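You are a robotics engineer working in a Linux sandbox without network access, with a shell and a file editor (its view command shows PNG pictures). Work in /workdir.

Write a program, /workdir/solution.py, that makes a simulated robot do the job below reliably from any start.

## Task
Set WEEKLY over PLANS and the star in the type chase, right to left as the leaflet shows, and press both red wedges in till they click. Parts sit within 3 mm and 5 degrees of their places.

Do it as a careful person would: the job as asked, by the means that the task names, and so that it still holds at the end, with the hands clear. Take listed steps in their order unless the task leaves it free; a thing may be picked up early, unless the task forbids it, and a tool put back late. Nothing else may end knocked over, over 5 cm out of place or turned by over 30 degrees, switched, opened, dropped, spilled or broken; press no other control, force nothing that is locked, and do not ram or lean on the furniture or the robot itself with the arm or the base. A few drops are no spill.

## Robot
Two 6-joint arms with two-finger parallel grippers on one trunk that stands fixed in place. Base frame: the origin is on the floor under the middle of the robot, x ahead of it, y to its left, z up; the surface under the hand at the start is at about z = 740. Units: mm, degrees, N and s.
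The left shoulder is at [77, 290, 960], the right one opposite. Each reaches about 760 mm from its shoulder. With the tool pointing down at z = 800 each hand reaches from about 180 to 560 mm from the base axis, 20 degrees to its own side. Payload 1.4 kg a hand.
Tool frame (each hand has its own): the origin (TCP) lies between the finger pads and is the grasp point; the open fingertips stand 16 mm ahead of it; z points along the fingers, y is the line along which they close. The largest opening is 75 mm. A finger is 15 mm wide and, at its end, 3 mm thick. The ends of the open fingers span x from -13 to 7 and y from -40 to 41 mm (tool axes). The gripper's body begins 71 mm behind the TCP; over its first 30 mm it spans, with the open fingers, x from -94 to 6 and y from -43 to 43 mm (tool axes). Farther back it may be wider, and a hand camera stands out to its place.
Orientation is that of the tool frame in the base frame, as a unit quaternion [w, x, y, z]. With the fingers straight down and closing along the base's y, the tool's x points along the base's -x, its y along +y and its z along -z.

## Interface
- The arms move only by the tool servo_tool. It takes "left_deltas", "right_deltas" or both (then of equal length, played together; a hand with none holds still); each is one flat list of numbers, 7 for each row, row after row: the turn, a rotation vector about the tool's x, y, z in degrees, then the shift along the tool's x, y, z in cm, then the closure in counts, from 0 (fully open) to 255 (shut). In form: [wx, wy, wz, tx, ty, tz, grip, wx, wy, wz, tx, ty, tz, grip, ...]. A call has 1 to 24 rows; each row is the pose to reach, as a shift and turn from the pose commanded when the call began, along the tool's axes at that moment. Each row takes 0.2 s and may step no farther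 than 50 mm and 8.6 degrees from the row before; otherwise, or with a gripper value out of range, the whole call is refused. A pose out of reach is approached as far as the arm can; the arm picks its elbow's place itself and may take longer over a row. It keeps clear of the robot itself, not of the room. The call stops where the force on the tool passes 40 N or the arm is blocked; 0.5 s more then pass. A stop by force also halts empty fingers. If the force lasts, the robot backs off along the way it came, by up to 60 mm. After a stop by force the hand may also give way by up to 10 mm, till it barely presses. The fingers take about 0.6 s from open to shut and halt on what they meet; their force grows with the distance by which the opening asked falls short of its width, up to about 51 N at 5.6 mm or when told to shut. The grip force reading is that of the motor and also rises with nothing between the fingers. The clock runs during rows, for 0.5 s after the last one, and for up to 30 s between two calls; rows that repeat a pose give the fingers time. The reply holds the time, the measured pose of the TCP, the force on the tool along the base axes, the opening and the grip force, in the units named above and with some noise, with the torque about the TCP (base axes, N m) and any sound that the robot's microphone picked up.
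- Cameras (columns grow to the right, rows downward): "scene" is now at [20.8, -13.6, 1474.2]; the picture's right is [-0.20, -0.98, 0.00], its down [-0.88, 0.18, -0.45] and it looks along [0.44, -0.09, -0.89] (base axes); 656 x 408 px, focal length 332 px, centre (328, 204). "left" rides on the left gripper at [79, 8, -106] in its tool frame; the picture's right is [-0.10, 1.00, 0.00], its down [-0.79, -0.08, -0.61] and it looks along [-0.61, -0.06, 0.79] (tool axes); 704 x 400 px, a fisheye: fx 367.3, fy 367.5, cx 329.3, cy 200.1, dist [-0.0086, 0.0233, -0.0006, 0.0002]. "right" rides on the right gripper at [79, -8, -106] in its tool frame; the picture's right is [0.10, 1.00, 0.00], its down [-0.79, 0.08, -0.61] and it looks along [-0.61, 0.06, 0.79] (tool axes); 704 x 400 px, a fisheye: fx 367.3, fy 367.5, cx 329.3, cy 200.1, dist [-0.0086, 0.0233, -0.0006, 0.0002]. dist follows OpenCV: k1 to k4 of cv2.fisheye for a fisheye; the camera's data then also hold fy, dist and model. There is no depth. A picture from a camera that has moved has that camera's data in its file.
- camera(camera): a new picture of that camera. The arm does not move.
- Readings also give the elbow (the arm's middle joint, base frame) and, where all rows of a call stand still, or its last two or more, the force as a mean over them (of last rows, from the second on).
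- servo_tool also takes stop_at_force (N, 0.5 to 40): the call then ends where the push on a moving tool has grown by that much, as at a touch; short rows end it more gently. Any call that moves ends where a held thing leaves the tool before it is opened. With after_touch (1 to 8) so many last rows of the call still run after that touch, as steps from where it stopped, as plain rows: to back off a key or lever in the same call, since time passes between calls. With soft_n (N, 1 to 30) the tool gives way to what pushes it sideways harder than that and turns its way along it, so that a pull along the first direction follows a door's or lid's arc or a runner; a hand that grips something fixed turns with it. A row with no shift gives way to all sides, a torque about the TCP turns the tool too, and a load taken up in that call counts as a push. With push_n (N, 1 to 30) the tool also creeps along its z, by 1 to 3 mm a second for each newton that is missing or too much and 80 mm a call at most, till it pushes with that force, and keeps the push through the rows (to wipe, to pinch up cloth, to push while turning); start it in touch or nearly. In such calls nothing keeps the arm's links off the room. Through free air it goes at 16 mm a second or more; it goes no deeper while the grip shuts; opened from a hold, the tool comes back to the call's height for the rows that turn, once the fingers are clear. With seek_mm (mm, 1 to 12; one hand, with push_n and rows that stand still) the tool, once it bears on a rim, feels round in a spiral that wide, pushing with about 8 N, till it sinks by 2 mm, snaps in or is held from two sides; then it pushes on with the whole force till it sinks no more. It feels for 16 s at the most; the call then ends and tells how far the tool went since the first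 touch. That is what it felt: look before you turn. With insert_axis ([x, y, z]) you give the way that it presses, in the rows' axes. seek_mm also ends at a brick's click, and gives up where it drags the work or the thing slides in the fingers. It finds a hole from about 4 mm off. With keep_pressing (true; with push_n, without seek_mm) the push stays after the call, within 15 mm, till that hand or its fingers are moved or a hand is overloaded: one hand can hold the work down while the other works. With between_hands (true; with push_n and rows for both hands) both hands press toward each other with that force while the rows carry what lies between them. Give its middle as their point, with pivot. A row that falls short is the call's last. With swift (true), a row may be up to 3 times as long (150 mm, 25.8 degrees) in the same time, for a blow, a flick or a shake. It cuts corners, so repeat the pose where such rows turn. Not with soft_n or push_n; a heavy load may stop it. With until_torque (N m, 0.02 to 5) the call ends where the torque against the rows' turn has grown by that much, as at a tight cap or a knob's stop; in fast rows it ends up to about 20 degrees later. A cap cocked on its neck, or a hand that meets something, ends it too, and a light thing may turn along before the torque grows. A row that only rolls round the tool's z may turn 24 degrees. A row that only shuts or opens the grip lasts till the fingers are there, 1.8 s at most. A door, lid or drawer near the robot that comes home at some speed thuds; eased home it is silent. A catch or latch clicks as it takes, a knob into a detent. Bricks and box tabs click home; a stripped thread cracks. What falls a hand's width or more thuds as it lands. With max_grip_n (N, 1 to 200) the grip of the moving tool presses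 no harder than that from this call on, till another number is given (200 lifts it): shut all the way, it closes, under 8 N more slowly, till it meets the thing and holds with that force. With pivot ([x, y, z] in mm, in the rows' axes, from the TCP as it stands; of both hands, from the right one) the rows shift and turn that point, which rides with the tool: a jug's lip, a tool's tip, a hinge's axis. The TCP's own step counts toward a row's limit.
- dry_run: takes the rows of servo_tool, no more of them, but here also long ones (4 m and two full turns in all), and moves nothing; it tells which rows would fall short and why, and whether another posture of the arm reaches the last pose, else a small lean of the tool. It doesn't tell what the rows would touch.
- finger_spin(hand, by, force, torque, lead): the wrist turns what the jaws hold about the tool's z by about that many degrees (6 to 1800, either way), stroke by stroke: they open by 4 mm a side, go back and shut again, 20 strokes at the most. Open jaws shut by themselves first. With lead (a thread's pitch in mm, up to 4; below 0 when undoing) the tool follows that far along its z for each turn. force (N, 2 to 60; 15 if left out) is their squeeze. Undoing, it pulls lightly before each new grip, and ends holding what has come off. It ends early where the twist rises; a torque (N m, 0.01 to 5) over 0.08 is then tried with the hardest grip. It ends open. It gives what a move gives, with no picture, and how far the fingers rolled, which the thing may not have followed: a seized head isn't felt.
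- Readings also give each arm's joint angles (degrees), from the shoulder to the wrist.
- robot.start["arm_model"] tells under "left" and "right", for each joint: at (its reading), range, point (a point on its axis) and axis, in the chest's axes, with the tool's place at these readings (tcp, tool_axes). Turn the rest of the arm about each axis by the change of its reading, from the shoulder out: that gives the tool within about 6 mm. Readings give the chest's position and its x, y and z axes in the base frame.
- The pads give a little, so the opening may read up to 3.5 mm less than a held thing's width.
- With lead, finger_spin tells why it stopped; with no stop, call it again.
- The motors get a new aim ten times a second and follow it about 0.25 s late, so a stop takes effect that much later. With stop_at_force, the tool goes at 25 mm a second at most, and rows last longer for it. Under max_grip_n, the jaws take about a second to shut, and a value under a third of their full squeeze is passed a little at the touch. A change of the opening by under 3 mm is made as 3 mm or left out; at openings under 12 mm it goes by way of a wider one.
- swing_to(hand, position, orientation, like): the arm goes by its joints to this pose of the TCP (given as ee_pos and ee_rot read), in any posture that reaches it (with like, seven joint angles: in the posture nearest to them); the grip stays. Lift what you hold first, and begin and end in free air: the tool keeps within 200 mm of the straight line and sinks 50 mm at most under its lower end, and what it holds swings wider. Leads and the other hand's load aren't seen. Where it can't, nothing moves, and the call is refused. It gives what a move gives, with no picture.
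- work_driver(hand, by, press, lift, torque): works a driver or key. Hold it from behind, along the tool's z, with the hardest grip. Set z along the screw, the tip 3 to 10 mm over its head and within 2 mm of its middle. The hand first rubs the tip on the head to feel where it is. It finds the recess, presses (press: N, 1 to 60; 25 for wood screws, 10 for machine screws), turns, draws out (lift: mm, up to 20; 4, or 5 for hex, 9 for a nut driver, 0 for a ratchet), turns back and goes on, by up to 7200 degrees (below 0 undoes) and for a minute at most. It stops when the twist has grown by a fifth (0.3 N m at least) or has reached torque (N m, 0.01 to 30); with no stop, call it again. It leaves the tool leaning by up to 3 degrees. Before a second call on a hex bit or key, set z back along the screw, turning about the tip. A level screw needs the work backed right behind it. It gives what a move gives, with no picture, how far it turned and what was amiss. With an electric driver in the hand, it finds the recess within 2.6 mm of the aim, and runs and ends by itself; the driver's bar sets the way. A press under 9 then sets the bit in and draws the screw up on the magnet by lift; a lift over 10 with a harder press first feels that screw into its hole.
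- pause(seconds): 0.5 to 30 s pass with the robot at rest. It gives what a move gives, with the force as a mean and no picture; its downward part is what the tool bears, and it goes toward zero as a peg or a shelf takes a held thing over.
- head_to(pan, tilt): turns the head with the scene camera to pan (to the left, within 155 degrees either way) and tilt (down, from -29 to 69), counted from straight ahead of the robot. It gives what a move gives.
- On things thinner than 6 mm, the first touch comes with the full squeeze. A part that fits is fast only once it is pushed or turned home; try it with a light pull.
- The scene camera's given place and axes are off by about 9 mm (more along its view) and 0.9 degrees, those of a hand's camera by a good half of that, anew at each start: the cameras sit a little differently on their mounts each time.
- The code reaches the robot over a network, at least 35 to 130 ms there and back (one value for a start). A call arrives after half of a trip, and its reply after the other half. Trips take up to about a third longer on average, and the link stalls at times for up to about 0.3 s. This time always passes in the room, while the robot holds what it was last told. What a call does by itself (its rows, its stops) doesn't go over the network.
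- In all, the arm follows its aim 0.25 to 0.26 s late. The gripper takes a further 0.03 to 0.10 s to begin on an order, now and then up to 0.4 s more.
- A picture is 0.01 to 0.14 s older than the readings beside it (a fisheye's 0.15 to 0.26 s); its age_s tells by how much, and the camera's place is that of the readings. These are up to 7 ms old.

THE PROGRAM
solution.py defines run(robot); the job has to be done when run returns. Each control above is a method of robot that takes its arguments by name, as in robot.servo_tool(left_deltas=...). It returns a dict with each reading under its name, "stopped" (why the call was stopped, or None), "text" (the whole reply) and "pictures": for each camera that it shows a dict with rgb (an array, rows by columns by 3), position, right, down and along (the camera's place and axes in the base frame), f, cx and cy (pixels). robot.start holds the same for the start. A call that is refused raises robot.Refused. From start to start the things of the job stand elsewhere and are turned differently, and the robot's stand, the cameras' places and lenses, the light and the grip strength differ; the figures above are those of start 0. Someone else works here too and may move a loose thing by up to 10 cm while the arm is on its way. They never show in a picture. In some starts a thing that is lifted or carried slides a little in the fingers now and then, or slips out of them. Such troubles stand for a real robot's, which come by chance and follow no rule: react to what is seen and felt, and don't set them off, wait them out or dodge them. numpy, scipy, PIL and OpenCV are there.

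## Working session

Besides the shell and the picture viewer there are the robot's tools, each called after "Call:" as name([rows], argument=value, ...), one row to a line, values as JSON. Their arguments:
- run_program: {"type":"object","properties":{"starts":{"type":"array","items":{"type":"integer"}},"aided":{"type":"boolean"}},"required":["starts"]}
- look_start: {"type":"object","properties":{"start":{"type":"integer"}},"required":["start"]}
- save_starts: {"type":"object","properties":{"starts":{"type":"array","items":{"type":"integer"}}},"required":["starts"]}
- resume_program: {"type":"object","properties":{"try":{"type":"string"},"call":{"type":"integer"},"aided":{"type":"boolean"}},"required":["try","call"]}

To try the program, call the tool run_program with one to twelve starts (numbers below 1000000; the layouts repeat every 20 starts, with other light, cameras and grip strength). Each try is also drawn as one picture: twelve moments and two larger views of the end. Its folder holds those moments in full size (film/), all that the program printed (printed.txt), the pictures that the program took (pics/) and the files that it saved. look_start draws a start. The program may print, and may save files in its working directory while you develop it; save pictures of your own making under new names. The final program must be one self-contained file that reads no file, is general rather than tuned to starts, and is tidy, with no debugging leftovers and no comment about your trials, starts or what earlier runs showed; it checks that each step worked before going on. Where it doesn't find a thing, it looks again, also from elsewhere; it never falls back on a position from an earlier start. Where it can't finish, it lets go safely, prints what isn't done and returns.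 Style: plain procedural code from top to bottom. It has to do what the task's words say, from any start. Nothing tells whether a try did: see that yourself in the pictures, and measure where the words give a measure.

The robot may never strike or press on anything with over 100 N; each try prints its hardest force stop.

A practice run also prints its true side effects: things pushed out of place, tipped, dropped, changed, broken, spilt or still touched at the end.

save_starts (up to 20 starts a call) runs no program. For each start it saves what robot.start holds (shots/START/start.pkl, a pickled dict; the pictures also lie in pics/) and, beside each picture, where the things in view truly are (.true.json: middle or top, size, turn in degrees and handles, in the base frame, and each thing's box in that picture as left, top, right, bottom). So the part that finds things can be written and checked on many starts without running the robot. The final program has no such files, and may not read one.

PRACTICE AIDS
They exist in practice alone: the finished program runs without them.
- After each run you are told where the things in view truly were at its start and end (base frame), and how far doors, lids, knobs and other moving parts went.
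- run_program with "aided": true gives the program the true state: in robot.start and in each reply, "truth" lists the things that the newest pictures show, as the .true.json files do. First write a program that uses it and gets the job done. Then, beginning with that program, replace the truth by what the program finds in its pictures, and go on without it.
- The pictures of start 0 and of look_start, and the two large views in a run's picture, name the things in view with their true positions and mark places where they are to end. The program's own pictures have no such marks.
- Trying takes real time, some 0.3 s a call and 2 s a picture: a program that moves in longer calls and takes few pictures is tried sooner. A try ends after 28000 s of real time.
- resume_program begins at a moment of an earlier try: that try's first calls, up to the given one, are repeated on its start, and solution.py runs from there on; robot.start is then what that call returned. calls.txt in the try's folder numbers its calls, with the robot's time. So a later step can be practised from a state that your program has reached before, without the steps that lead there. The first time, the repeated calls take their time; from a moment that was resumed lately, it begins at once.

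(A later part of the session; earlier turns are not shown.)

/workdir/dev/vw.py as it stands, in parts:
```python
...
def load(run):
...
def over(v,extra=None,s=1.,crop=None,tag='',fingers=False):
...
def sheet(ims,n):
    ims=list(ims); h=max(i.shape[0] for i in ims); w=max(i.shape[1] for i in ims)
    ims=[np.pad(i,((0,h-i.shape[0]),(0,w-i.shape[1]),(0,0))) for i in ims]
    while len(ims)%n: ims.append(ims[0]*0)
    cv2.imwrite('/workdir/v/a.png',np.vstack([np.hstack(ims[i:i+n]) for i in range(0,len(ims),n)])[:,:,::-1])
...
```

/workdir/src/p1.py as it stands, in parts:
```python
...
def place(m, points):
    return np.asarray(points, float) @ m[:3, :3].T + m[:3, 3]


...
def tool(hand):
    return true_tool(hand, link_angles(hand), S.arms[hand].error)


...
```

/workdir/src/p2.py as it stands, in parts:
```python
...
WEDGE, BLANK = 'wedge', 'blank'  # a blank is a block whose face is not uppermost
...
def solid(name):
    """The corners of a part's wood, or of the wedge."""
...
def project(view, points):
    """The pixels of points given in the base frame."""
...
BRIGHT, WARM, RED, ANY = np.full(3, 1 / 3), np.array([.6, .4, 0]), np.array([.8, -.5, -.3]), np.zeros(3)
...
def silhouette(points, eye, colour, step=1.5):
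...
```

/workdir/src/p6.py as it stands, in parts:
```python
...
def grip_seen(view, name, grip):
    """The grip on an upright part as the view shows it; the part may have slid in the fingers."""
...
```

```bash
cd /workdir; cat src/p5.py; cat src/dbg.py; cat dev/sm.py dev/t7.py dev/vw.py
```

```text
# ---------------------------------------------------------------- planning a move

FINGERTIP = np.array([(x, 0, 16 - back) for back in range(20) for x in (6, -8.5 - .85 * back)])
# Points on the hand: tool x, y, z, and by which share of the opening they move along y.
HAND_POINTS = np.array([(x, side * y, 16 - back, side / 2) for back in (0, 8, 17, 29, 44) for side in (-1, 1)
                        for x in np.linspace(-8.5 - .85 * back, 6, 3 + back // 9) for y in (0, 3 + .17 * back)]
                       + [(x, y, -71, 0) for x in range(-94, 7, 20) for y in range(-43, 44, 17)]
                       + [(x, y, -88, 0) for x in (64, 84, 104) for y in (-22, 0, 22)])
ABOVE = 38  # from this height a grip or a setting is aimed
DETOUR = 7  # what it costs to put a part down on the way


def obstacles(skip=None):
    """The chase and all the parts but one, as boxes: their inverse poses and half sizes."""
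    parts = [(part.name, part.pose) for part in S.parts if part is not skip] + set_parts()
    poses = [m for _, m in parts] + [raised(S.chase, -CHASE_HEIGHT / 2)]
    return inv(poses), np.array([half_size(name) for name, _ in parts] + [(*CHASE_HALF, CHASE_HEIGHT / 2)])


def crowding(m, opening, boxes):
    """How near the hand at pose m comes to the boxes: 0 is clear of them, infinite is in one."""
    points = HAND_POINTS[:, :3] + np.outer(HAND_POINTS[:, 3], [0, opening, 0])
    poses, halves = boxes[0] @ m, boxes[1]
    near = norm(poses[:, :3, 3], axis=1) < 125 + halves[:, 0]
    local = points @ poses[near, :3, :3].transpose(0, 2, 1) + poses[near, None, :3, 3]
    room = (abs(local) - halves[near, None]).max(2).min(initial=9)
    return np.inf if room < -1.5 else max(0, 4 - room) ** 2 / 3


def opening_for(m, size, boxes):
    """The cost of taking a thing of that size at pose m, and how wide to open for it."""
    return min((crowding(m, size + spare, boxes) + cost, size + spare) for spare, cost in ((13, 0), (8, 1)))


def handling(hand, m, size, boxes):
    cost = strain(hand, m)
    return cost if cost == np.inf else cost + strain(hand, raised(m, ABOVE)) + opening_for(m, size, boxes)[0]


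def upright(m):
    return m[2, 2] > .7


def size_between(name, grip):
    return abs(grip[:3, 1]) @ half_size(name) * 2


def level_grips(name, m):
    """The grips from above on a part that rests as in m: (cost, the tool's pose in the part's frame).

    Where a grip is fit for setting the part, the fingers do not stand out toward the letter before it.
    """
    grips = []
    for side in (side for side in TURNS if upright(m @ inv(side))):
        half, ahead = abs(side[:3, :3]) @ half_size(name), round(side[0, 0]) * upright(side)
        for lean, (depth, cost) in itertools.product(range(-30, 31, 6), ((8.5 if name == WEDGE else 10, 0), (6, 4))):
            grip = DOWN @ turn(1, lean)
            tip = place(grip, FINGERTIP)
            z = half[2] - depth - tip[:, 2].min()
            xs = tip[tip[:, 2] + z < half[2] - 1.5 * (name != WEDGE), 0]
            x = -(xs.min() + xs.max()) / 2
            if ahead:
                x = ahead * min(ahead * x, half[0] - 2.5 - (ahead * xs).max())
            grips.append((cost + abs(lean) / 12, inv(side) @ shift(x, 0, z) @ grip))
    return grips


def tipping_grips(m):
    """The slanting grips by which a part that rests as in m can be turned toward face up."""
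    grips = [(abs(abs(lean) - 40) / 4, inv(side) @ DOWN @ turn(1, lean) @ shift(1, 0, -14.5))
             for side in TURNS if upright(m @ inv(side)) for lean in (-45, -40, -35, -30, 30, 35, 40, 45)]
    return [(cost, grip) for cost, grip in grips if abs(grip[2, 1]) < .1 and (m[2, 2] < -.7 or grip[2, 2] < -.3)]


def ways_to_set(name, target, boxes):
    """The cheapest ways to hold a part while it is set at the target: (cost, hand, grip)."""
    ways = [(cost + handling(hand, target @ grip, 24, boxes) + crowding(target @ grip, 24, boxes), hand, grip)
            for cost, grip in level_grips(name, np.eye(4)) if abs(grip[1, 1]) > .9 for hand in SIDE]
    return sorted((way for way in ways if way[0] < 30), key=lambda way: way[0])[:40]


def direct_move(name, m, ways, boxes):
    """The cheapest move that takes a part from pose m right into its place."""
    move = SimpleNamespace(cost=np.inf)
    for cost, hand, grip in ways if upright(m) else []:
        for held in [m, m @ turn(2, 180)] if name in ('N', WEDGE) else [m]:
            total = cost + handling(hand, held @ grip, 24, boxes) if cost < move.cost else np.inf
            if total < move.cost:
                move = SimpleNamespace(cost=total, hand=hand, grip=grip, pose=held, rest=None)
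    return move


def still_to_do(name, m, ways, boxes):
    """What it will cost to get a part into its place once it rests at pose m."""
    if upright(m):
        return min(direct_move(name, m, ways[:14], boxes).cost, 2 * DETOUR + norm(m[:2, 3] - [380, 0]) / 40)
    tipping = [handling(hand, m @ grip, size_between(name, grip), boxes)
               for cost, grip in tipping_grips(m) if cost == 0 for hand in SIDE]
    return min(tipping) + 3 * DETOUR * (1 if m[2, 2] > -.7 else 2)


def letting_go(name, rest, hand, grip, boxes):
    """The cost of bringing a part to its resting pose, and the pose in which it is let go for that.

    Where the hand cannot lean so far, the part is let go on an edge, from which it settles by itself.
    """
    m = rest @ grip
    lean, options = np.degrees(np.arccos(np.clip(-m[2, 2], -1, 1))), [(np.inf, rest)]
    for tilt in [0] if lean < 36 else [lean - limit for limit in (45, 40, 35, 30) if 0 <= lean - limit < 26]:
        held = shift(*rest[:3, 3]) @ pose([*unit(np.cross(m[:3, 2], [0, 0, -1])) * tilt, 0, 0, 0])
        held = held @ shift(*-rest[:3, 3]) @ rest
        held = raised(held, rest[2, 3] - reach_down(name, rest) - place(held, solid(name))[:, 2].min()) if tilt else rest
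        cost = handling(hand, held @ grip, size_between(name, grip), boxes)
        options.append((cost + (tilt / (7 if name == WEDGE else 10)) ** 2, held))
    return min(options, key=lambda option: option[0])


def staged_move(part, ways, boxes, limit):
    """The cheapest move that puts a part down where, and so turned that, it is easier to go on with."""
    name, m = part.name, part.pose
    grips = level_grips(name, m) + ([] if upright(m) else tipping_grips(m))
    picks = [(cost + handling(hand, m @ grip, size_between(name, grip), boxes), hand, grip)
             for cost, grip in grips for hand in SIDE]
    picks = sorted((pick for pick in picks if pick[0] < 40), key=lambda pick: pick[0])
    sides = [side for side in SIDES_UP if side[2, :3] @ m[2, :3] > .7 or -.1 < side[2, 2] - m[2, 2] - .6 < .9]
    rests = [shift(x, y, z + reach_down(name, side)) @ turn(2, yaw) @ side
             for x, y, z in free_spots() for side in sides for yaw in range(0, 360, 30)]
    move = SimpleNamespace(cost=limit)
    for onward, rest in sorted(((DETOUR + still_to_do(name, rest, ways, boxes) + apart(rest, m) / 400, rest)
                                for rest in rests), key=lambda option: option[0]):
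        fitting = [pick for pick in picks if (rest @ pick[2])[2, 2] < -.35 and abs((rest @ pick[2])[2, 1]) < .1]
        for cost, hand, grip in fitting[:24]:
            if onward + cost < move.cost:
                last, held = letting_go(name, rest, hand, grip, boxes)
                if onward + cost + last < move.cost:
                    move = SimpleNamespace(cost=onward + cost + last, hand=hand, grip=grip, pose=m, rest=rest,
                                           let_go=held)
    return move


def plan(parts, target):
    """The best next move toward having one of the parts, which are all alike, at the target; or None."""
    moves = []
    for staged in False, True:
        for part in parts:
            boxes, limit = obstacles(part), min([move.cost for move in moves], default=np.inf)
            ways = ways_to_set(part.name, target, boxes)
            if ways and not staged:
                moves.append(direct_move(part.name, part.pose, ways, boxes))
            elif ways and limit > ways[0][0] + DETOUR + 1:
                moves.append(staged_move(part, ways, boxes, limit))
            else:
                continue
            moves[-1].part = part
    return min((move for move in moves if hasattr(move, 'hand')), key=lambda move: move.cost, default=None)


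import pickle
np.set_printoptions(precision=1, suppress=True, linewidth=200)
NOTES, PICS = [], []
def note(*a):
    NOTES.append('%6.1f #%d p%d ' % (S.reply['time_s'], Logged.calls, len(PICS)) + ' '.join('%.2f' % x if isinstance(x, (float, np.floating)) else str(x) for x in a))
class Logged:
    calls = 0
    def __init__(self, robot): self.r, self.start, self.Refused = robot, robot.start, robot.Refused
    def __getattr__(self, name):
        def f(**kw):
            r = getattr(self.r, name)(**kw); Logged.calls += 1
            odd = [l for l in r['text'].split('\n') if not l.startswith(('left_', 'right_', 'time_s', 'chest', 'head', 'left joints', 'right joints', 'truth'))]
            if name != 'camera' and hasattr(S, 'reply') and (r['stopped'] or odd): note('!!', name, r['stopped'], str(odd)[:200])
            if 'truth' in r and r['truth']: S.truth = r['truth']
            return r
        return f
_make_view = make_view
def make_view(picture, camera):
    v = _make_view(picture, camera); PICS.append(v); return v
def dump():
    open('notes.txt', 'w').write('\n'.join(NOTES) + '\n')
    pickle.dump(dict(views=[dict(lens={k: x for k, x in v.lens.items() if k != 'rgb'}, jpg=cv2.imencode('.png', v.lens['rgb'])[1], camera=v.camera,
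        **{k: getattr(v, k) for k in ('hand', 'q', 'tool', 'width', 'extra') if hasattr(v, k)}) for v in PICS],
        arms={h: vars(a) for h, a in S.arms.items()}), open('views.pkl', 'wb'))

def tname(t):
    n = t['name'].replace('letter ', '').replace(' type block', '').replace('locking ', '')
    return '*' if n == 'star' else n.upper() if len(n) == 1 else n
def tpose(t): return shift(*t['centre']) @ turn(2, t['yaw'])
def truth_of(name, m):
    T = [t for t in getattr(S, 'truth', []) if tname(t) == name]
    if not T: return ''
    t = min(T, key=lambda t: norm(m[:3, 3] - t['centre']))
    return 'T[%s tilt %s]' % (twist(inv(m) @ tpose(t))[2:], t['tilt'])
def truth_in_chase(name, home):
    C = [t for t in getattr(S, 'truth', []) if tname(t) == 'type chase']
    return truth_of(name, raised(tpose(C[0]), 10) @ home) if C else ''
def run(robot):
    try: run_job(Logged(robot))
    finally: dump()

def snap(tag):
    st = {k: v for k, v in vars(S).items() if k not in ('robot', 'reply', 'arms')}
    st['arms'] = {}
    for h, a in S.arms.items():
        b = SimpleNamespace(**vars(a))
        if hasattr(a, 'open_view'):
            o = a.open_view
            b.open_view = SimpleNamespace(lens={k: x for k, x in o.lens.items() if k != 'rgb'}, hidden=o.hidden, room=o.room.astype(np.float16), camera=o.camera, hand=h)
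        st['arms'][h] = b
    import gzip
    pickle.dump(st, gzip.open('snap_%s_%d.pkl.gz' % (tag, Logged.calls), 'wb', 1))
def unsnap(robot, path):
    import gzip
    vars(S).update(pickle.load(gzip.open(path)))
    S.robot = robot
    Logged.calls = int(path.split('_')[-1].split('.')[0])
    take_readings(robot.start)
import sys,re
for d in sys.argv[1:]:
    L=open(d+'/notes.txt').read().split('\n')
    out=[]
    for l in L:
        w=l.split()
        if len(w)<4: continue
        k=w[3]
        if k=='=====': out.append('\n' if 0 else '| '+w[1]+' '+w[4]+w[5][0].upper()+' c'+w[6].split('.')[0]+('' if l.endswith('None') else ' STAGE'))
        elif k in('wiggled','dropped','crowded','inspect','bad','no','not','put'): out.append(k)
        elif k=='home':
            z=float(re.findall(r'-?\d+\.\d*',l.split('home')[1])[5]); out.append('h%.0f'%z)
        elif k=='!!': out.append('!!'+re.sub(r"servo_tool|None|heard: |[\[\]']",'',' '.join(w[4:])).strip()[:50])
        elif k=='survey': out.append('s')
        elif k=='down':
            v=[float(x) for x in re.findall(r'-?\d+\.\d*',l.split('down')[1])]
            if max(map(abs,v[3:6]))>3: out.append('down%s'%v[3:6])
    print(d,' '.join(out))
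from vw import *
import vw,gzip,re
def test(run,snapname,groups):
    V=load(run); arms=S.arms; st=pickle.load(gzip.open(sorted(glob.glob(f'/workdir/runs/{run}/snap_{snapname}*'))[0])); vars(S).update(st); S.arms=arms
    for n,c,ids in groups:
        it=iter([V[i] for i in ids]*3); vw.look=lambda h:next(it); vw.go=lambda *a:None; vw.note=lambda *a:print('   ',str(a[3][:6]).replace(', ',','))
        print(run,n,c); t0=time.time(); S.parts=[]
        inspect(SimpleNamespace(pose=shift(*c),name=n if n==WEDGE else BLANK),n)
        if S.parts: print('  ->',twist(S.parts[-1].pose),round(time.time()-t0,1))
if __name__=='__main__':
    test('014_start18','E12',[('E',(590,54,750),(46,47,48)),('E',(524,246,756),(52,53,54)),('E',(524,246,756),(60,61,62))])
    L=[l for l in open('/workdir/runs/014_start7/notes.txt') if ' inspect S' in l or 'S right' in l and '=====' in l]; print(''.join(l[:150].rstrip()+'\n' for l in L).replace('np.float64',''))
import sys,pickle,time,glob,os; sys.path.insert(0,'/workdir/dev')
exec(''.join(open(f).read() for f in sorted(glob.glob('/workdir/src/p[0-9].py'))))
np.set_printoptions(precision=2,suppress=True,linewidth=170)
def note(*a): pass
def load(run):
    d=pickle.load(open(glob.glob(f'/workdir/runs/{run}*/views.pkl')[0],'rb')); V=[None]
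    S.arms={h:SimpleNamespace(**a) for h,a in d['arms'].items()}; S.set={}; S.parts=[]; S.votes=np.zeros((len(MAP_Y),len(MAP_X),3),int); S.back=S.paper=np.full(len(MAP_Y),1e3)
    class L:
        def __len__(s): return len(d['views'])+1
        def __getitem__(s,i):
            e=d['views'][i-1]; v=make_view(dict(e['lens'],rgb=cv2.imdecode(e['jpg'],1)),e['camera'])
            for k in ('hand','q','tool','width','extra'):
                if k in e: setattr(v,k,e[k])
            if 'hand' in e: hide_fingers(v,2)
            return v
    return L()
def gam(im,g=.6): return np.clip(255*(np.asarray(im)/255.)**g,0,255).astype(np.uint8)
def over(v,extra=None,s=1.,crop=None,tag='',fingers=False):
    im=cv2.resize(gam(v.rgb),None,fx=s,fy=s,interpolation=cv2.INTER_CUBIC)
    for name,m in (getattr(v,'extra',[]) if extra is None else extra):
        if m is None: continue
        rows=(chase_model if name=='chase' else part_model(name))(v,(inv(m)@v.camera)[:3,3])
        px,n,f,w,seen=find_edges(v,m,rows,2,v.hidden)
        for u,ff,ww,se in zip(px,f,w,seen):
            if se: cv2.circle(im,tuple(int(x) for x in (u+.5)*s),1 if s>1.2 else 0,(0,255,0) if ww>.3 and abs(ff)<.7 else (255,0,255),-1)
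    if fingers:
        for c in finger_chains(v.hand,v.width): cv2.polylines(im,[((project(v,place(v.tool,c))+.5)*s).astype(np.int32)],False,(0,200,255))
    if crop: im=im[int(crop[1]*s):int(crop[3]*s),int(crop[0]*s):int(crop[2]*s)].copy()
    cv2.putText(im,str(tag),(4,16),0,.55,(255,255,0),2); return im
def sheet(ims,n):
    ims=list(ims); h=max(i.shape[0] for i in ims); w=max(i.shape[1] for i in ims)
    ims=[np.pad(i,((0,h-i.shape[0]),(0,w-i.shape[1]),(0,0))) for i in ims]
    while len(ims)%n: ims.append(ims[0]*0)
    cv2.imwrite('/workdir/v/a.png',np.vstack([np.hstack(ims[i:i+n]) for i in range(0,len(ims),n)])[:,:,::-1])
def zoom(v,f,s=4,r=42,tag=''):
    c=project(v,f.pose[:3,3]).astype(int); x0,y0=max(0,c[0]-r),max(0,c[1]-r)
    im=cv2.resize(gam(v.rgb[y0:y0+2*r,x0:x0+2*r],.5),None,fx=s,fy=s,interpolation=cv2.INTER_CUBIC)
    rows=part_model(f.name,f.pose[2,:3])(v,(inv(f.pose)@v.camera)[:3,3])
    px,n,fo,w,seen=find_edges(v,f.pose,rows,2,v.hidden)
    for u,nn,ff,ww,se in zip(px-[x0,y0],n,fo,w,seen):
        if se:
            a=tuple(int(x) for x in (u+.5)*s); cv2.circle(im,a,1,(0,255,0) if ww>.5 else (255,255,0) if ww>.1 else (255,0,255),-1)
            if ww>.1: cv2.line(im,a,tuple(int(x) for x in (u+.5+ff*nn)*s),(0,255,255))
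    cv2.putText(im,f'{tag} {f.name} {f.share:.2f}',(4,16),0,.55,(255,255,0),2); return im
if __name__=='__main__':
    V=load(sys.argv[1]); I=[int(x) for x in sys.argv[2].split(',')]; s=float(sys.argv[3]) if len(sys.argv)>3 else 1
    crop=eval(sys.argv[4]) if len(sys.argv)>4 else (80,0,600,320)
    sheet([over(V[i],s=s,crop=crop,tag=i,fingers=len(sys.argv)>5) for i in I],max(1,int(1700/((crop[2]-crop[0])*s))))
```

```bash
cd /workdir; cat src/p6.py
```

```text
# ---------------------------------------------------------------- taking a part and putting it down

def holding(hand, name, grip):
    return -3.5 < S.arms[hand].width - size_between(name, grip) < 2


def relax(hand):
    """Takes the push off the hand."""
    glide(hand, [tool(hand)])


def let_go(hand, opening):
    relax(hand)
    open_to(hand, opening, 3)
    here = tool(hand)
    glide(hand, [raised(here, 16), raised(here, max(ABOVE, CLEAR - here[2, 3]))], 8, hold=3)


def sight_again(view, part, expected):
    """The part as this view shows it, if it is still about where it was expected."""
    if part.name != WEDGE and upright(expected):
        found = read_letter(view, expected[:3, 3])
        if found and found.name == 'N' and found.pose[:2, 0] @ expected[:2, 0] < 0:
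            found.pose = found.pose @ turn(2, 180)
    else:
        found = best(fit_part(view, part.name, shift(x, y, 0) @ expected)
                     for x, y in itertools.product((-3, 0, 3), repeat=2))
    if found and found.name == part.name and found.share > .28:
        found = fit_part(view, part.name, found.pose, (1, 1, 5, 4, 4, 2.5), (3, 2, 2))
        change = twist(inv(expected) @ found.pose)
        note('sight', found.share, change, truth_of(part.name, found.pose))
        if norm(change[:3]) < 12 and norm(change[3:]) < 12:
            return found.pose


def pick(move):
    """Takes the part as planned and lifts it; where it is not as it was seen, looks for it anew."""
    hand, part, grip, arm = move.hand, move.part, move.grip, S.arms[move.hand]
    size = size_between(part.name, grip)
    arm.grip = grip_count(size + 24)
    go(hand, raised(move.pose @ grip, ABOVE))
    view = look(hand)
    m = sight_again(view, part, move.pose)
    take_stock(view)
    S.trail = move.pose[:2, 3]
    S.parts = [other for other in S.parts if apart(other.pose, move.pose if m is None else m) > 14]
    if m is None:
        note('not there')
        return False
    cost, opening = opening_for(m @ grip, size, obstacles())
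    if cost > move.cost + 8 or strain(hand, m @ grip) == np.inf:
        part.pose = m
        S.parts.append(part)
        note('crowded', cost)
        return False
    arm.grip = grip_count(opening)
    glide(hand, [raised(m @ grip, 17)])
    settle(hand, raised(m @ grip, 17), (1.5, 2, (opening - size) / 8, 3))
    if glide(hand, [m @ grip], 6):
        settle(hand, m @ grip, (1.2, 1.5, 1.3, 1.5), 3)
    miss = twist(inv(m @ grip) @ tool(hand))
    note('down', miss)
    if arm.lost or norm(miss[3:]) > 4.5:
        let_go(hand, opening)
        return False
    open_to(hand, 0, 3)
    miss = twist(inv(m @ grip) @ tool(hand))
    move.grip = grip @ shift(miss[3], 0, miss[5]) @ turn(1, miss[1])
    note('grip', arm.width, miss)
    if not holding(hand, part.name, grip):
        let_go(hand, max(opening, arm.width + 8))
        return False
    arm.stopped_at = None
    return True


def carry(hand, name, grip, goal):
    """Takes the held part to the goal; returns whether it is still held as it was."""
    arm = S.arms[hand]
    go(hand, goal @ grip)
    if holding(hand, name, grip):
        return True
    S.trail = (tool(hand) if arm.stopped_at is None else arm.stopped_at)[:2, 3]
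    note('dropped', arm.width, S.trail, truth_of(name, tool(hand)))
    if arm.width > 5:
        put_down_anywhere(hand, name)
    return False


def grip_seen(view, name, grip):
    """The grip on an upright part as the view shows it; the part may have slid in the fingers."""
    held = view.tool @ inv(grip)
    if name == WEDGE:  # all that shows of it is where the red ends
        red = np.clip(colour_ratios(cv2.GaussianBlur(view.rgb, (0, 0), .7))[1], .3, .9)
        view = SimpleNamespace(**{**vars(view), 'light': np.dstack([red] * 3)})
        fits = [fit([view], shift(*view.tool[:3, 0] * x) @ held, lambda _, eye: silhouette(solid(WEDGE), eye, BRIGHT),
                    (.2, .5, .2, 2, .5, 1.5), (5, 3, 2, 2)) for x in (0, -3, 3, -6, 6)]
    else:
        fits = [fit_part(view, name, held, (.3, 1.5, .3, .8, .3, .8), (3, 2, 2), axes=view.tool)]
        fits += [fit_part(view, name, view.tool @ pose([0, pitch, 0, x, 0, z]) @ inv(grip), (.3, 4, .3, 2, .3, 2),
                          (4, 3, 2, 2), axes=view.tool)
                 for pitch, x, z in itertools.product((-10, 0, 10), (-3, 0, 3), (-2, 2, 6))]
    found = max(fits, key=lambda f: f.share + .1 * (f is fits[0]))
    note('inhand', fits[0].share, twist(inv(held) @ fits[0].pose), found.share, twist(inv(held) @ found.pose), truth_of(name, held))
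    return inv(found.pose) @ view.tool if found.share > .25 else grip


def expect(name, m):
    """Notes a part that should now lie about there, unless a view has already shown what it is."""
    near = [part for part in S.parts if apart(part.pose, m) < 22]
    if all(part.name == BLANK for part in near):
        S.parts = [part for part in S.parts if apart(part.pose, m) >= 22]
        S.parts.append(SimpleNamespace(name=name, pose=near[0].pose if near else m, sure=False, score=0, distance=1e3))
    S.trail = m[:2, 3]


def lay_down(hand, name, goal, rest, opening):
    """Lowers the tool to the goal and lets go, unless something is in the way there."""
    glide(hand, [raised(goal, 8)])
    glide(hand, [raised(goal, -3.5)], 4)
    note('put', twist(inv(goal) @ tool(hand)))
    if tool(hand)[2, 3] > goal[2, 3] + 11:
        expect(BLANK, rest)
        return False
    let_go(hand, opening)
    take_stock(look(hand))
    expect(name, rest)
    return True


def put_down_anywhere(hand, name):
    """Puts down what the hand holds, however it is held, at a free spot."""
    for _ in range(3):
        rise(hand)
        here, boxes = tool(hand), obstacles()
        options = [(shift(x, y, z + 26) @ turn(2, yaw) @ shift(*-here[:3, 3]) @ here, shift(x, y, z + 12))
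                   for x, y, z in free_spots() for yaw in range(0, 360, 30)]
        costs = [handling(hand, goal, 26, boxes) + apart(goal, here) / 200 for goal, _ in options]
        if min(costs, default=np.inf) < np.inf:
            goal, rest = options[int(np.argmin(costs))]
            go(hand, raised(goal, ABOVE + 12))
            if lay_down(hand, name, goal, rest, min(75, S.arms[hand].width + 18)):
                return
    raise RuntimeError('there is no room to put a part down')


def put_down(move):
    hand, name = move.hand, move.part.name
    if carry(hand, name, move.grip, raised(move.let_go, ABOVE + 12)):
        if not lay_down(hand, name, move.let_go @ move.grip, move.rest, size_between(name, move.grip) + 14):
            put_down_anywhere(hand, name)


# ---------------------------------------------------------------- setting a part

def follow_chase(view, held=()):
    """Brings the chase's pose up to date with a view from close by."""
    fits = [fit_chase(view, S.chase @ shift(x, y, 0), (.3, .3, 1.5, 4, 4, 1.5), (6, 4, 3, 2), held)
            for x, y in ((0, 0), (-4, -3), (-4, 3), (4, -3), (4, 3))]
    found = max(filter(None, fits), key=lambda f: f.points, default=None)
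    if found:
        note('chase', found.share, found.points, twist(inv(S.chase) @ found.pose), found.spread[3:])
        S.chase = found.pose
        view.extra = getattr(view, 'extra', []) + [('chase', S.chase)]
    return found is not None


def view_chase(hand):
    """A view of the whole chase from above; the chase is looked for if it is no longer where it was."""
    for attempt in range(3):
        goal = viewpoint(hand, S.chase[:3, 3], 240, 0, 12 - 12 * attempt, 20)
        if goal is not None:
            go(hand, goal)
            view = look(hand)
            if follow_chase(view):
                return view
            found = search_chase(view, S.chase[:2, 3], 130)
            if found:
                S.chase = found.pose
                return view
        spot_chase()
    raise RuntimeError('the chase was lost from sight')


def place_in_line(name, line, index):
    """Where the part is to go in the chase's frame: against the letter before it; a wedge in the middle of its gap."""
    m = slot(name, line, index)
    behind = min(0, S.set[line, index - 1][1][0, 3] - slot(LINES[line][index - 1], line, index - 1)[0, 3]) if index else 0
    return shift(behind / 2 if name == WEDGE else behind, 0, 0) @ m


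def lower_in(hand, name, grip, target, side):
    """Dips one edge of the held part into the channel, lays it against the wall and rights it, pushing down.

    Returns the last stage (pose, force) if the part is then down on the channel's floor.
    """
    half, gap = half_size(name), 0 if name == WEDGE else 4.5

    def stage(across, height, tilt, against=0, down=0, yaw=0):
        edge = target @ shift(-gap, side * (half[1] + across), CHANNEL_DEPTH - half[2] + height) @ turn(2, yaw)
        return (edge @ turn(0, -side * tilt) @ shift(0, -side * half[1], half[2]) @ grip,
                target[:3, :3] @ [0, side * against, -down])

    def offset():
        return (inv(target) @ tool(hand) @ inv(grip))[:3, 3]

    over, dipped, seated = stage(-4, 4, 9), stage(-4, -3, 9, 0, 3.5), stage(0, -10, 0, 0, 5)
    glide(hand, [stage(-4, 17, 9)[0], over[0]])
    settle(hand, over[0], (.7, 1.5, 1.5, 2.5), 3)
    note('over', twist(inv(over[0]) @ tool(hand)))
    if not bear(hand, [over, dipped], foot_of(grip), 4) or offset()[2] > 16:
        return None
    on_rim = offset()[2]
    note('dip', twist(inv(target) @ tool(hand) @ inv(grip)), S.reply[hand + '_ft_force'])
    laying = [dipped, stage(0, -3.5, 9, 6.5, 1.5), stage(0, -5, 5, 6, 3), stage(0, -10, 1, 3, 5)]
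    rocking = [seated] + [stage(0, -10, 0, against, 6, yaw)
                          for against, yaw in ((1, 2.5), (1, -2.5), (-2, -2.5), (-2, 2.5))]
    for stages, least in (laying, 6.5), (rocking, 4 if name == WEDGE else 5.5):
        moved = bear(hand, stages + [seated], foot_of(grip))
        note('home' if stages is laying else 'wiggled', twist(inv(target) @ tool(hand) @ inv(grip)), on_rim - offset()[2], S.reply[hand + '_ft_force'])
        if not moved or abs(offset()[1]) > 5:
            return None
        if on_rim - offset()[2] > least:
            return seated


def foot_of(grip):
    """The point, in the tool's axes, at which a held part bears on the channel."""
    return place(inv(grip), [0, 0, -6])


def press_home(hand, grip, last):
    """Presses the held wedge down, harder and harder, till it clicks."""
    S.clicked = False
    for force in 12, 17, 22, 27, 32, 36:
        stage = last[0], S.chase[:3, :3] @ [0, 0, -force]
        moved, last = bear(hand, [last, stage], foot_of(grip)), stage
        note('press', force, twist(inv(last[0]) @ tool(hand)), S.reply[hand + '_ft_force'])
        if S.clicked or not moved:
            break
    return S.clicked


def set_in(move, line, index):
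    """Sets the held part in its place; returns whether it was let go there."""
    hand, name, grip, side = move.hand, move.part.name, move.grip, None
    for _ in range(3):
        if not carry(hand, name, grip, raised(S.chase @ shift(-4, 0, 0) @ place_in_line(name, line, index), ABOVE)):
            return False
        view = look(hand)
        grip = grip_seen(view, name, grip)
        view.extra = [(name, view.tool @ inv(grip))]
        if not follow_chase(view, [(name, view.tool @ inv(grip))]):
            view_chase(hand)
            continue
        target = S.chase @ place_in_line(name, line, index)
        if strain(hand, target @ grip) + crowding(target @ grip, 24, obstacles()) == np.inf:
            note('bad grip', twist(grip))
            break
        side = min((line, -line), key=lambda s: strain(hand, target @ turn(0, -s * 9) @ grip) + 3 * (s == side))
        last = lower_in(hand, name, grip, target, side)
        if last and name != WEDGE:
            home = S.chase @ slot(name, line, index) @ grip
            bear(hand, [last] + [(home, S.chase[:3, :3] @ [push, 0, -1.5]) for push in (3, 6)], foot_of(grip))
            note('slide', twist(inv(home @ inv(grip)) @ tool(hand) @ inv(grip)), S.reply[hand + '_ft_force'])
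        if last and (name != WEDGE or press_home(hand, grip, last)):
            let_go(hand, 40)
            S.trail = target[:2, 3]
            return True
        relax(hand)
    put_down_anywhere(hand, name)
    return False


def seen_in_place(view, name, line, index):
    """The part's pose in the chase's frame, if the view shows it down in its channel and near its place."""
    home = slot(name, line, index)
    others = [(other, S.chase @ m) for key, (other, m) in S.set.items() if key != (line, index)]
    covers = [(other, m) for other, m in others
              if norm(m[:3, 3] - view.camera[:3, 3]) < norm((S.chase @ home)[:3, 3] - view.camera[:3, 3])]
    seated = best(fit_part(view, name, S.chase @ shift(x, 0, 0) @ home, (1, 1, 1, 3, .5, .6), (4, 3, 2, 2), covers,
                           S.chase) for x in (2, 0, -2, -5))
    free = best(fit_part(view, name, shift(0, 0, z) @ seated.pose, (5, 5, 5, 3, 3, 3), (5, 3, 2, 2), covers, S.chase)
                for z in (0, 4, 9))
    note('RESULT', name, seated.share, twist(inv(S.chase @ home) @ seated.pose), free.share, twist(inv(S.chase @ home) @ free.pose), truth_in_chase(name, home))
    view.extra = getattr(view, 'extra', []) + [(name, seated.pose)]
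    off, m = twist(inv(S.chase @ home) @ free.pose), inv(S.chase) @ seated.pose
    askew = free.share > seated.share + .15 and (norm(off[:3]) > 8 or norm(off[4:]) > 5)
    if seated.share > .28 and not askew and m[0, 3] > home[0, 3] - (2.8 if index >= 5 else 7):
        return m


def confirm(view, line, index):
    """Checks a part that has been set, if need be in a second view; one that is amiss counts as loose again."""
    name = S.set[line, index][0]
    m = seen_in_place(view, name, line, index)
    if m is None:
        view = view_chase(view.hand)
        m = seen_in_place(view, name, line, index)
    if m is None:
        del S.set[line, index]
        S.trail = (S.chase @ slot(name, line, index))[:2, 3]
        take_stock(view)
    else:
        S.set[line, index] = name, m
    return m is not None


# ---------------------------------------------------------------- the job

PLACES = ([(name, line, index) for line, letters in LINES.items() for index, name in enumerate(letters)]
          + [(WEDGE, line, len(letters)) for line, letters in LINES.items()])


def loose(name):
    return [part for part in S.parts if part.name == name]


def all_found():
    names = [name for name, _, _ in PLACES]
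    return all(len(loose(name)) >= names.count(name) for name in names)


def find(name):
    """The loose parts of that name whose poses are known; they are looked for where there are none."""
    centre = (400, 0) if S.trail is None else S.trail
    for radius in (0, 1e3) if S.trail is None else (0, 70, 160, 1e3):
        if radius:
            survey(lambda: loose(name), centre, radius)
        blanks = loose(BLANK) if name != WEDGE and (radius > 70 or S.trail is None) else []
        blanks = sorted(blanks, key=lambda part: norm(part.pose[:2, 3] - centre) * (S.trail is not None) - part.score)
        for part in loose(name) + [part for part in blanks if norm(part.pose[:2, 3] - centre) < (radius or 1e3)]:
            if not any(other.sure for other in loose(name)) and any(part is other for other in S.parts):
                inspect(part, name)
        sure = [part for part in loose(name) if part.sure]
        if sure:
            return sure
    return []


def fill(name, line, index):
    """Gets one part into its place, by as many moves as that takes."""
    S.trail = None
    for _ in range(14):
        parts = find(name) or find(name)
        if not parts:
            raise RuntimeError(f'the {name} is not to be found')
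        move = plan(parts, S.chase @ slot(name, line, index))
        if move is None:
            note('no move', name, len(parts))
            S.trail = parts[0].pose[:2, 3]
            S.parts = [other for other in S.parts if all(apart(other.pose, part.pose) > 60 for part in parts)]
            continue
        note('=====', name, move.hand, move.cost, twist(move.pose), 'lean', np.degrees(np.arccos(-(move.pose @ move.grip)[2, 2])), None if move.rest is None else twist(move.let_go))
        if not pick(move):
            continue
        if move.rest is not None:
            put_down(move)
        elif set_in(move, line, index):
            S.set[line, index] = name, slot(name, line, index)
            view = look(move.hand)
            if name == WEDGE or confirm(view if follow_chase(view) else view_chase(move.hand), line, index):
                return
    raise RuntimeError(f'the {name} of {LINES[line]} could not be set')


def set_all(places):
    """Fills the places that are still open, till a last look shows all of them filled."""
    for _ in range(3):
        for name, line, index in places:
            if (line, index) not in S.set:
                snap(name.replace('*', 'star') + str(line * 10 + line * index))
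                fill(name, line, index)
        view = view_chase(min(SIDE, key=lambda hand: S.arms[hand].parked))
        if all([confirm(view, line, index) for _, line, index in places]):
            return
    raise RuntimeError('the letters do not stay in their places')


def run_job(robot):
    start_up(robot)
    survey(all_found)
    go_on()


def go_on():
    set_all(PLACES[:-2])
    for name, line, index in PLACES[-2:]:
        if (line, index) not in S.set:
            snap(name + str(line * 10 + line * index))
            fill(name, line, index)
    view = view_chase(min(SIDE, key=lambda hand: S.arms[hand].parked))
    for name, line, index in PLACES:
        if seen_in_place(view, name, line, index) is None:
            print(f'not sure that the {name} of {LINES[line]} sits in its place')
    for hand in SIDE:
        park(hand)
```

```bash
cd /workdir; export OMP_NUM_THREADS=1; cat > dev/t8.py <<'E'
from vw import *
import vw
ims=[]
for run,ids in (('014_start0',(75,79,80,85)),('014_start7',(113,))):
    V=load(run)
    for i in ids:
        v=V[i]
        ex=[e for e in getattr(v,'extra',[]) if e[0]==WEDGE]
        if not ex: print(i,'no wedge'); continue
        grip=inv(ex[0][1])@v.tool
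        vw.note=lambda *a:print(i,*[np.round(x,2) if not isinstance(x,str) else x for x in a]); vw.truth_of=lambda *a:''
        g=grip_seen(v,WEDGE,grip)
        im=over(v,[],s=4,crop=(260,170,420,320),tag=i)
        for gg,col in ((grip,(255,0,255)),(g,(0,255,0))):
            m=v.tool@inv(gg)
            rows=silhouette(solid(WEDGE),(inv(m)@v.camera)[:3,3],BRIGHT)
            for u in project(v,place(m,rows[:,:3])): cv2.circle(im,tuple(int(x) for x in (u+.5-[260,170])*4),1,col,-1)
        ims.append(im)
sheet(ims,3)
E
cd dev; python3 t8.py
```

```text
75 inhand 0.28 [-0.    0.01  0.   -1.06 -0.   -0.03] 0.28 [-0.    0.01  0.   -1.06 -0.   -0.03] 
79 inhand 0.0 [-0. -0. -0.  0.  0. -0.] 0.0 [-0. -0. -0.  0.  0. -0.] 
80 inhand 0.38 [-0.    0.06  0.01 -0.02  0.41 -0.11] 0.38 [-0.    0.06  0.01 -0.02  0.41 -0.11] 
85 inhand 0.38 [ 0.   -0.02  0.07  1.1   0.75  0.74] 0.38 [ 0.   -0.02  0.07  1.1   0.75  0.74] 
113 inhand 0.78 [-0.    0.14 -0.   -2.3   0.01 -3.06] 0.78 [-0.    0.14 -0.   -2.3   0.01 -3.06] 
```

View /workdir/v/a.png

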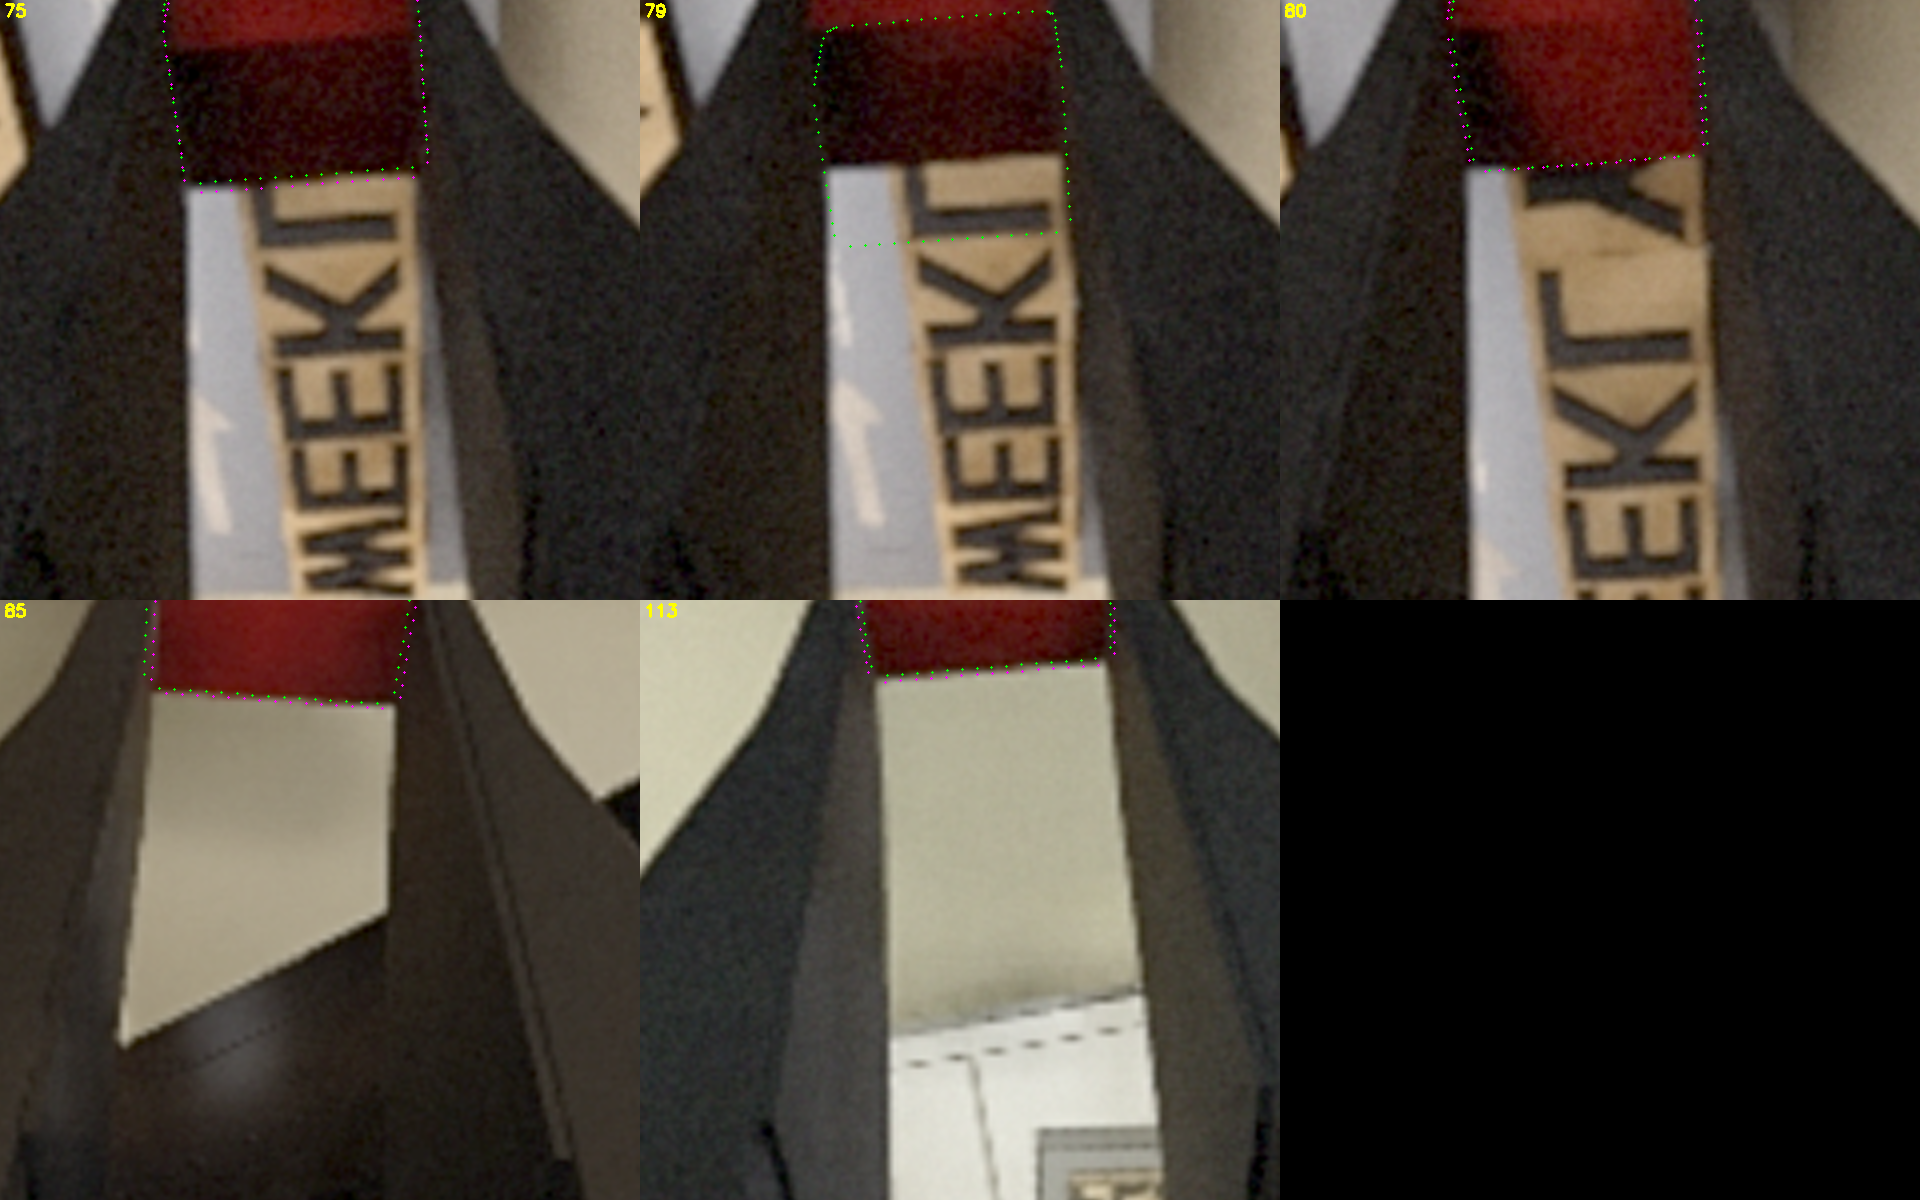

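```bash
cd /workdir; export OMP_NUM_THREADS=1; sed -i 's/for x in (0, -3, 3, -6, 6)\]/for x in (0, -3, 3, -6, 6, -9, 9)]/' src/p6.py; sed -i 's/s=4,crop=(260,170,420,320)/s=2.5,crop=(240,90,440,260)/; s/\[260,170\])\*4/[240,90])*2.5/' dev/t8.py; cd dev; python3 t8.py; grep -n "wedge" -A14 ../runs/014_start0/notes.txt | grep -v survey | tail -50 | cut -c1-200
```

```text
75 inhand 0.28 [-0.    0.01  0.   -1.06 -0.   -0.03] 0.28 [-0.    0.01  0.   -1.06 -0.   -0.03] 
79 inhand 0.0 [-0. -0. -0.  0.  0. -0.] 0.27 [-0.   -0.09  0.01 -9.91 -0.01  0.5 ] 
80 inhand 0.38 [-0.    0.06  0.01 -0.02  0.41 -0.11] 0.38 [-0.    0.06  0.01 -0.02  0.41 -0.11] 
85 inhand 0.38 [ 0.   -0.02  0.07  1.1   0.75  0.74] 0.38 [ 0.   -0.02  0.07  1.1   0.75  0.74] 
113 inhand 0.78 [-0.    0.14 -0.   -2.3   0.01 -3.06] 0.78 [-0.    0.14 -0.   -2.3   0.01 -3.06] 
21- 203.7 #96 p30 over [-0.4 -0.4 -0.3 -0.7  1.5 -0.9]
22- 207.7 #97 p30 home [ 0.1  0.1 -0.  -5.1  0.5 -0.7] [-3.0, -2.3, 5.8]
--
176: 739.0 #368 p72 inspect wedge left [(np.float64(0.52), [0, 0, 1]), (np.float64(0.38), [-1, 0, 0]), (np.float64(0.37), [-1, 0, 0]), (np.float64(0.33), [0, 0, 1])]
177: 744.8 #371 p73 inspect wedge left [(np.float64(1.07), [0, 0, 1]), (np.float64(0.75), [-1, 0, 0]), (np.float64(0.67), [1, 0, 0]), (np.float64(0.59), [0, 1, 0])]
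178: 744.8 #371 p73 ===== wedge left 2.00 [ -0.3   0.1 -89.  347.2 174.7 756.7] lean 0.28 None
179- 753.8 #374 p74 sight 0.48 [-0.2  0.5 -1.2 -1.1  0.  -0. ] T[[-179.7   -1.2   -0.2   -0.7] tilt 0]
180- 757.2 #376 p74 down [-0.  -0.1 -0.2  0.2  1.3  1.2]
181- 758.6 #377 p74 grip 23.10 [-0.  -0.1  0.2  0.3  1.3  1.5]
182- 763.9 #380 p75 inhand 0.28 [-0.   0.5  0.   0.1 -0.1  0.4] 0.44 [ -0.  -11.1   0.   -0.9  -0.    2.8] T[[-179.4   -1.9   -0.1   -0.2] tilt 0]
183- 763.9 #380 p75 chase 0.57 118.22 [ 0.1 -0.   0.  -0.4  0.5 -0.5] [0.1 0.1 0.3]
184- 763.9 #380 p75 bad grip [  -0.1 -169.    -0.    -5.3   -0.    15. ]
185- 770.4 #383 p75 put [ 0.1 -0.  -0.1 -0.4  1.  -0.6]
186: 779.8 #389 p77 inspect wedge left [(np.float64(0.61), [0, 0, 1]), (np.float64(0.46), [0, 0, 1]), (np.float64(0.37), [1, 0, 0]), (np.float64(0.34), [-1, 0, 0])]
187: 779.8 #389 p77 ===== wedge left 2.00 [ -0.3   0.  -45.2 397.7 343.6 756.2] lean 0.29 None
188- 783.6 #391 p78 sight 0.67 [-0.7  0.1 -0.2 -0.7 -0.1  0.5] T[[179.5   0.6   0.6  -0.7] tilt 0]
189- 790.0 #395 p78 down [-0.3 -0.   0.2 -0.7 -0.2  0.2]
190- 791.3 #396 p78 grip 23.10 [-0.3 -0.   0.2 -0.4  0.1  0.2]
191- 796.5 #399 p79 inhand 0.31 [ 0.   0.5 -0.  -0.4 -0.1  0.1] 0.41 [ 0.  -9.1 -0.   6.5 -0.   4.6] T[[179.9  -1.8  -0.3  -0.6] tilt 0]
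192- 796.5 #399 p79 chase 0.57 129.54 [ 0.   0.1 -0.  -0.1 -0.4 -0.1] [0.1 0.1 0.3]
193- 798.9 #400 p79 over [ 0.2 -0.4 -0.2 -1.2 -0.2 -1.7]
194- 802.9 #401 p79 home [ 0.  -0.9 -0.2  3.9 -0.7 12.4] [-0.8, 0.6, 10.7]
195- 806.9 #402 p79 wiggled [-0.2 -0.9 -0.   3.7 -0.4 12.4] [-0.7, 0.4, 9.5]
196- 811.0 #406 p80 inhand 0.17 [-0.  -0.3 -0.   0.1 -0.  -0. ] 0.32 [ 0.   8.5 -0.  -7.5 -0.1 -3.6] T[[179.8  -8.1  -0.5  -4.7] tilt 9]
197- 811.0 #406 p80 chase 0.46 72.27 [ 0.1  0.1  0.3 -1.7  1.3  0.1] [0.2 0.2 0.5]
198- 814.6 #408 p80 over [ 0.6  0.2 -0.   0.9 -0.4 -0.8]
199- 818.6 #409 p80 home [ 0.1 -0.2 -0.4  1.1 -0.9  0.5] [-0.5, -0.8, 11.4]
200- 820.1 #410 p80 press 12 [-0.1 -0.2  0.4 -0.8 -0.4 -0. ] [1.3, -0.8, 14.1]
201- 820.1 #411 p80 !! servo_tool None ['heard: snap']
--
203: 829.9 #417 p82 inspect wedge left [(np.float64(0.55), [0, 0, 1]), (np.float64(0.46), [0, 0, 1]), (np.float64(0.42), [-1, 0, 0]), (np.float64(0.41), [1, 0, 0])]
204: 835.6 #420 p83 inspect wedge left [(np.float64(1.19), [0, 0, 1]), (np.float64(0.74), [-1, 0, 0]), (np.float64(0.65), [1, 0, 0]), (np.float64(0.59), [-1, 0, 0])]
205: 835.6 #420 p83 ===== wedge right 1.50 [  0.    0.2 -41.2 311.8  34.  751. ] lean 0.21 None
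206- 853.0 #426 p84 sight 0.61 [-0.2 -0.7  0.7  0.6  0.8  3. ] T[[179.4  -2.6   0.2  -3. ] tilt 0]
207- 856.3 #428 p84 down [ 0.  -0.   0.2  0.4 -1.3 -0.4]
208- 857.6 #429 p84 grip 23.10 [ 0.1  0.1  0.2  0.3 -1.3  0.2]
209- 861.2 #432 p85 inhand 0.11 [-0.   0.1  0.  -0.3  0.2  0. ] 0.51 [ 0.  -0.2  0.1  1.   0.7 -2.5] T[[179.5  -2.2   1.1  -3.2] tilt 1]
210- 861.2 #432 p85 chase 0.66 62.58 [-0.  -0.1 -0.4  2.3 -1.2  1.1] [0.2 0.2 0.3]
211- 863.4 #433 p85 over [-0.1  0.1 -0.3 -0.4 -0.5  0.9]
212- 867.4 #434 p85 home [ 0.  -0.2  0.4  0.7  1.2  0.2] [-2.9, -3.1, 6.6]
213- 869.0 #435 p85 press 12 [-0.1  0.1 -0.2  0.3 -0.9  0.6] [-0.1, 0.1, 12.8]
214- 869.0 #436 p85 !! servo_tool None ['heard: snap']
215- 870.5 #436 p85 press 17 [ 0.   0.1 -0.5 -0.8 -0.9  1.9] [1.3, 0.7, 16.6]
216- 881.9 #443 p87 chase 0.68 178.45 [-0.   0.   0.  -0.  -0.1 -0.5] [0.1 0.1 0.2]
217- 881.9 #443 p87 RESULT W 0.61 [ 0.4 -0.5 -0.1  0.2 -0.1 -0. ] 0.63 [ 2.2 -1.9  0.1  0.9  0.9 -1.3] T[[ 0.   0.2 -0.9  0.5] tilt 0]
218- 881.9 #443 p87 RESULT E 0.54 [ 0.2  0.2 -0.3  0.5  0.   0.1] 0.56 [-0.6  2.1 -1.4 -0.7 -1.5  2.9] T[[0.  0.6 0.3 0.5] tilt 0]
219- 881.9 #443 p87 RESULT E 0.56 [ 0.4  0.2  0.1  0.5 -0.1  0.1] 0.57 [ 1.5  2.1  0.8  0.2 -0.1  0.5] T[[ 0.   0.6 -0.   0.5] tilt 0]
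--
229: 881.9 #443 p87 RESULT wedge 0.60 [-0.3 -0.  -0.  -0.4  0.  -0.1] 0.62 [-2.3  0.8  0.4  0.2 -1.8  2.9] T[[180.    0.1   0.    0.5] tilt 0]
230: 881.9 #443 p87 RESULT wedge 0.65 [-0.2  0.1 -0.1 -0.4 -0.   0. ] 0.69 [ 3.1  1.8 -0.2  1.2 -2.   7.7] T[[180.   -0.4   0.5   0.5] tilt 0]
```

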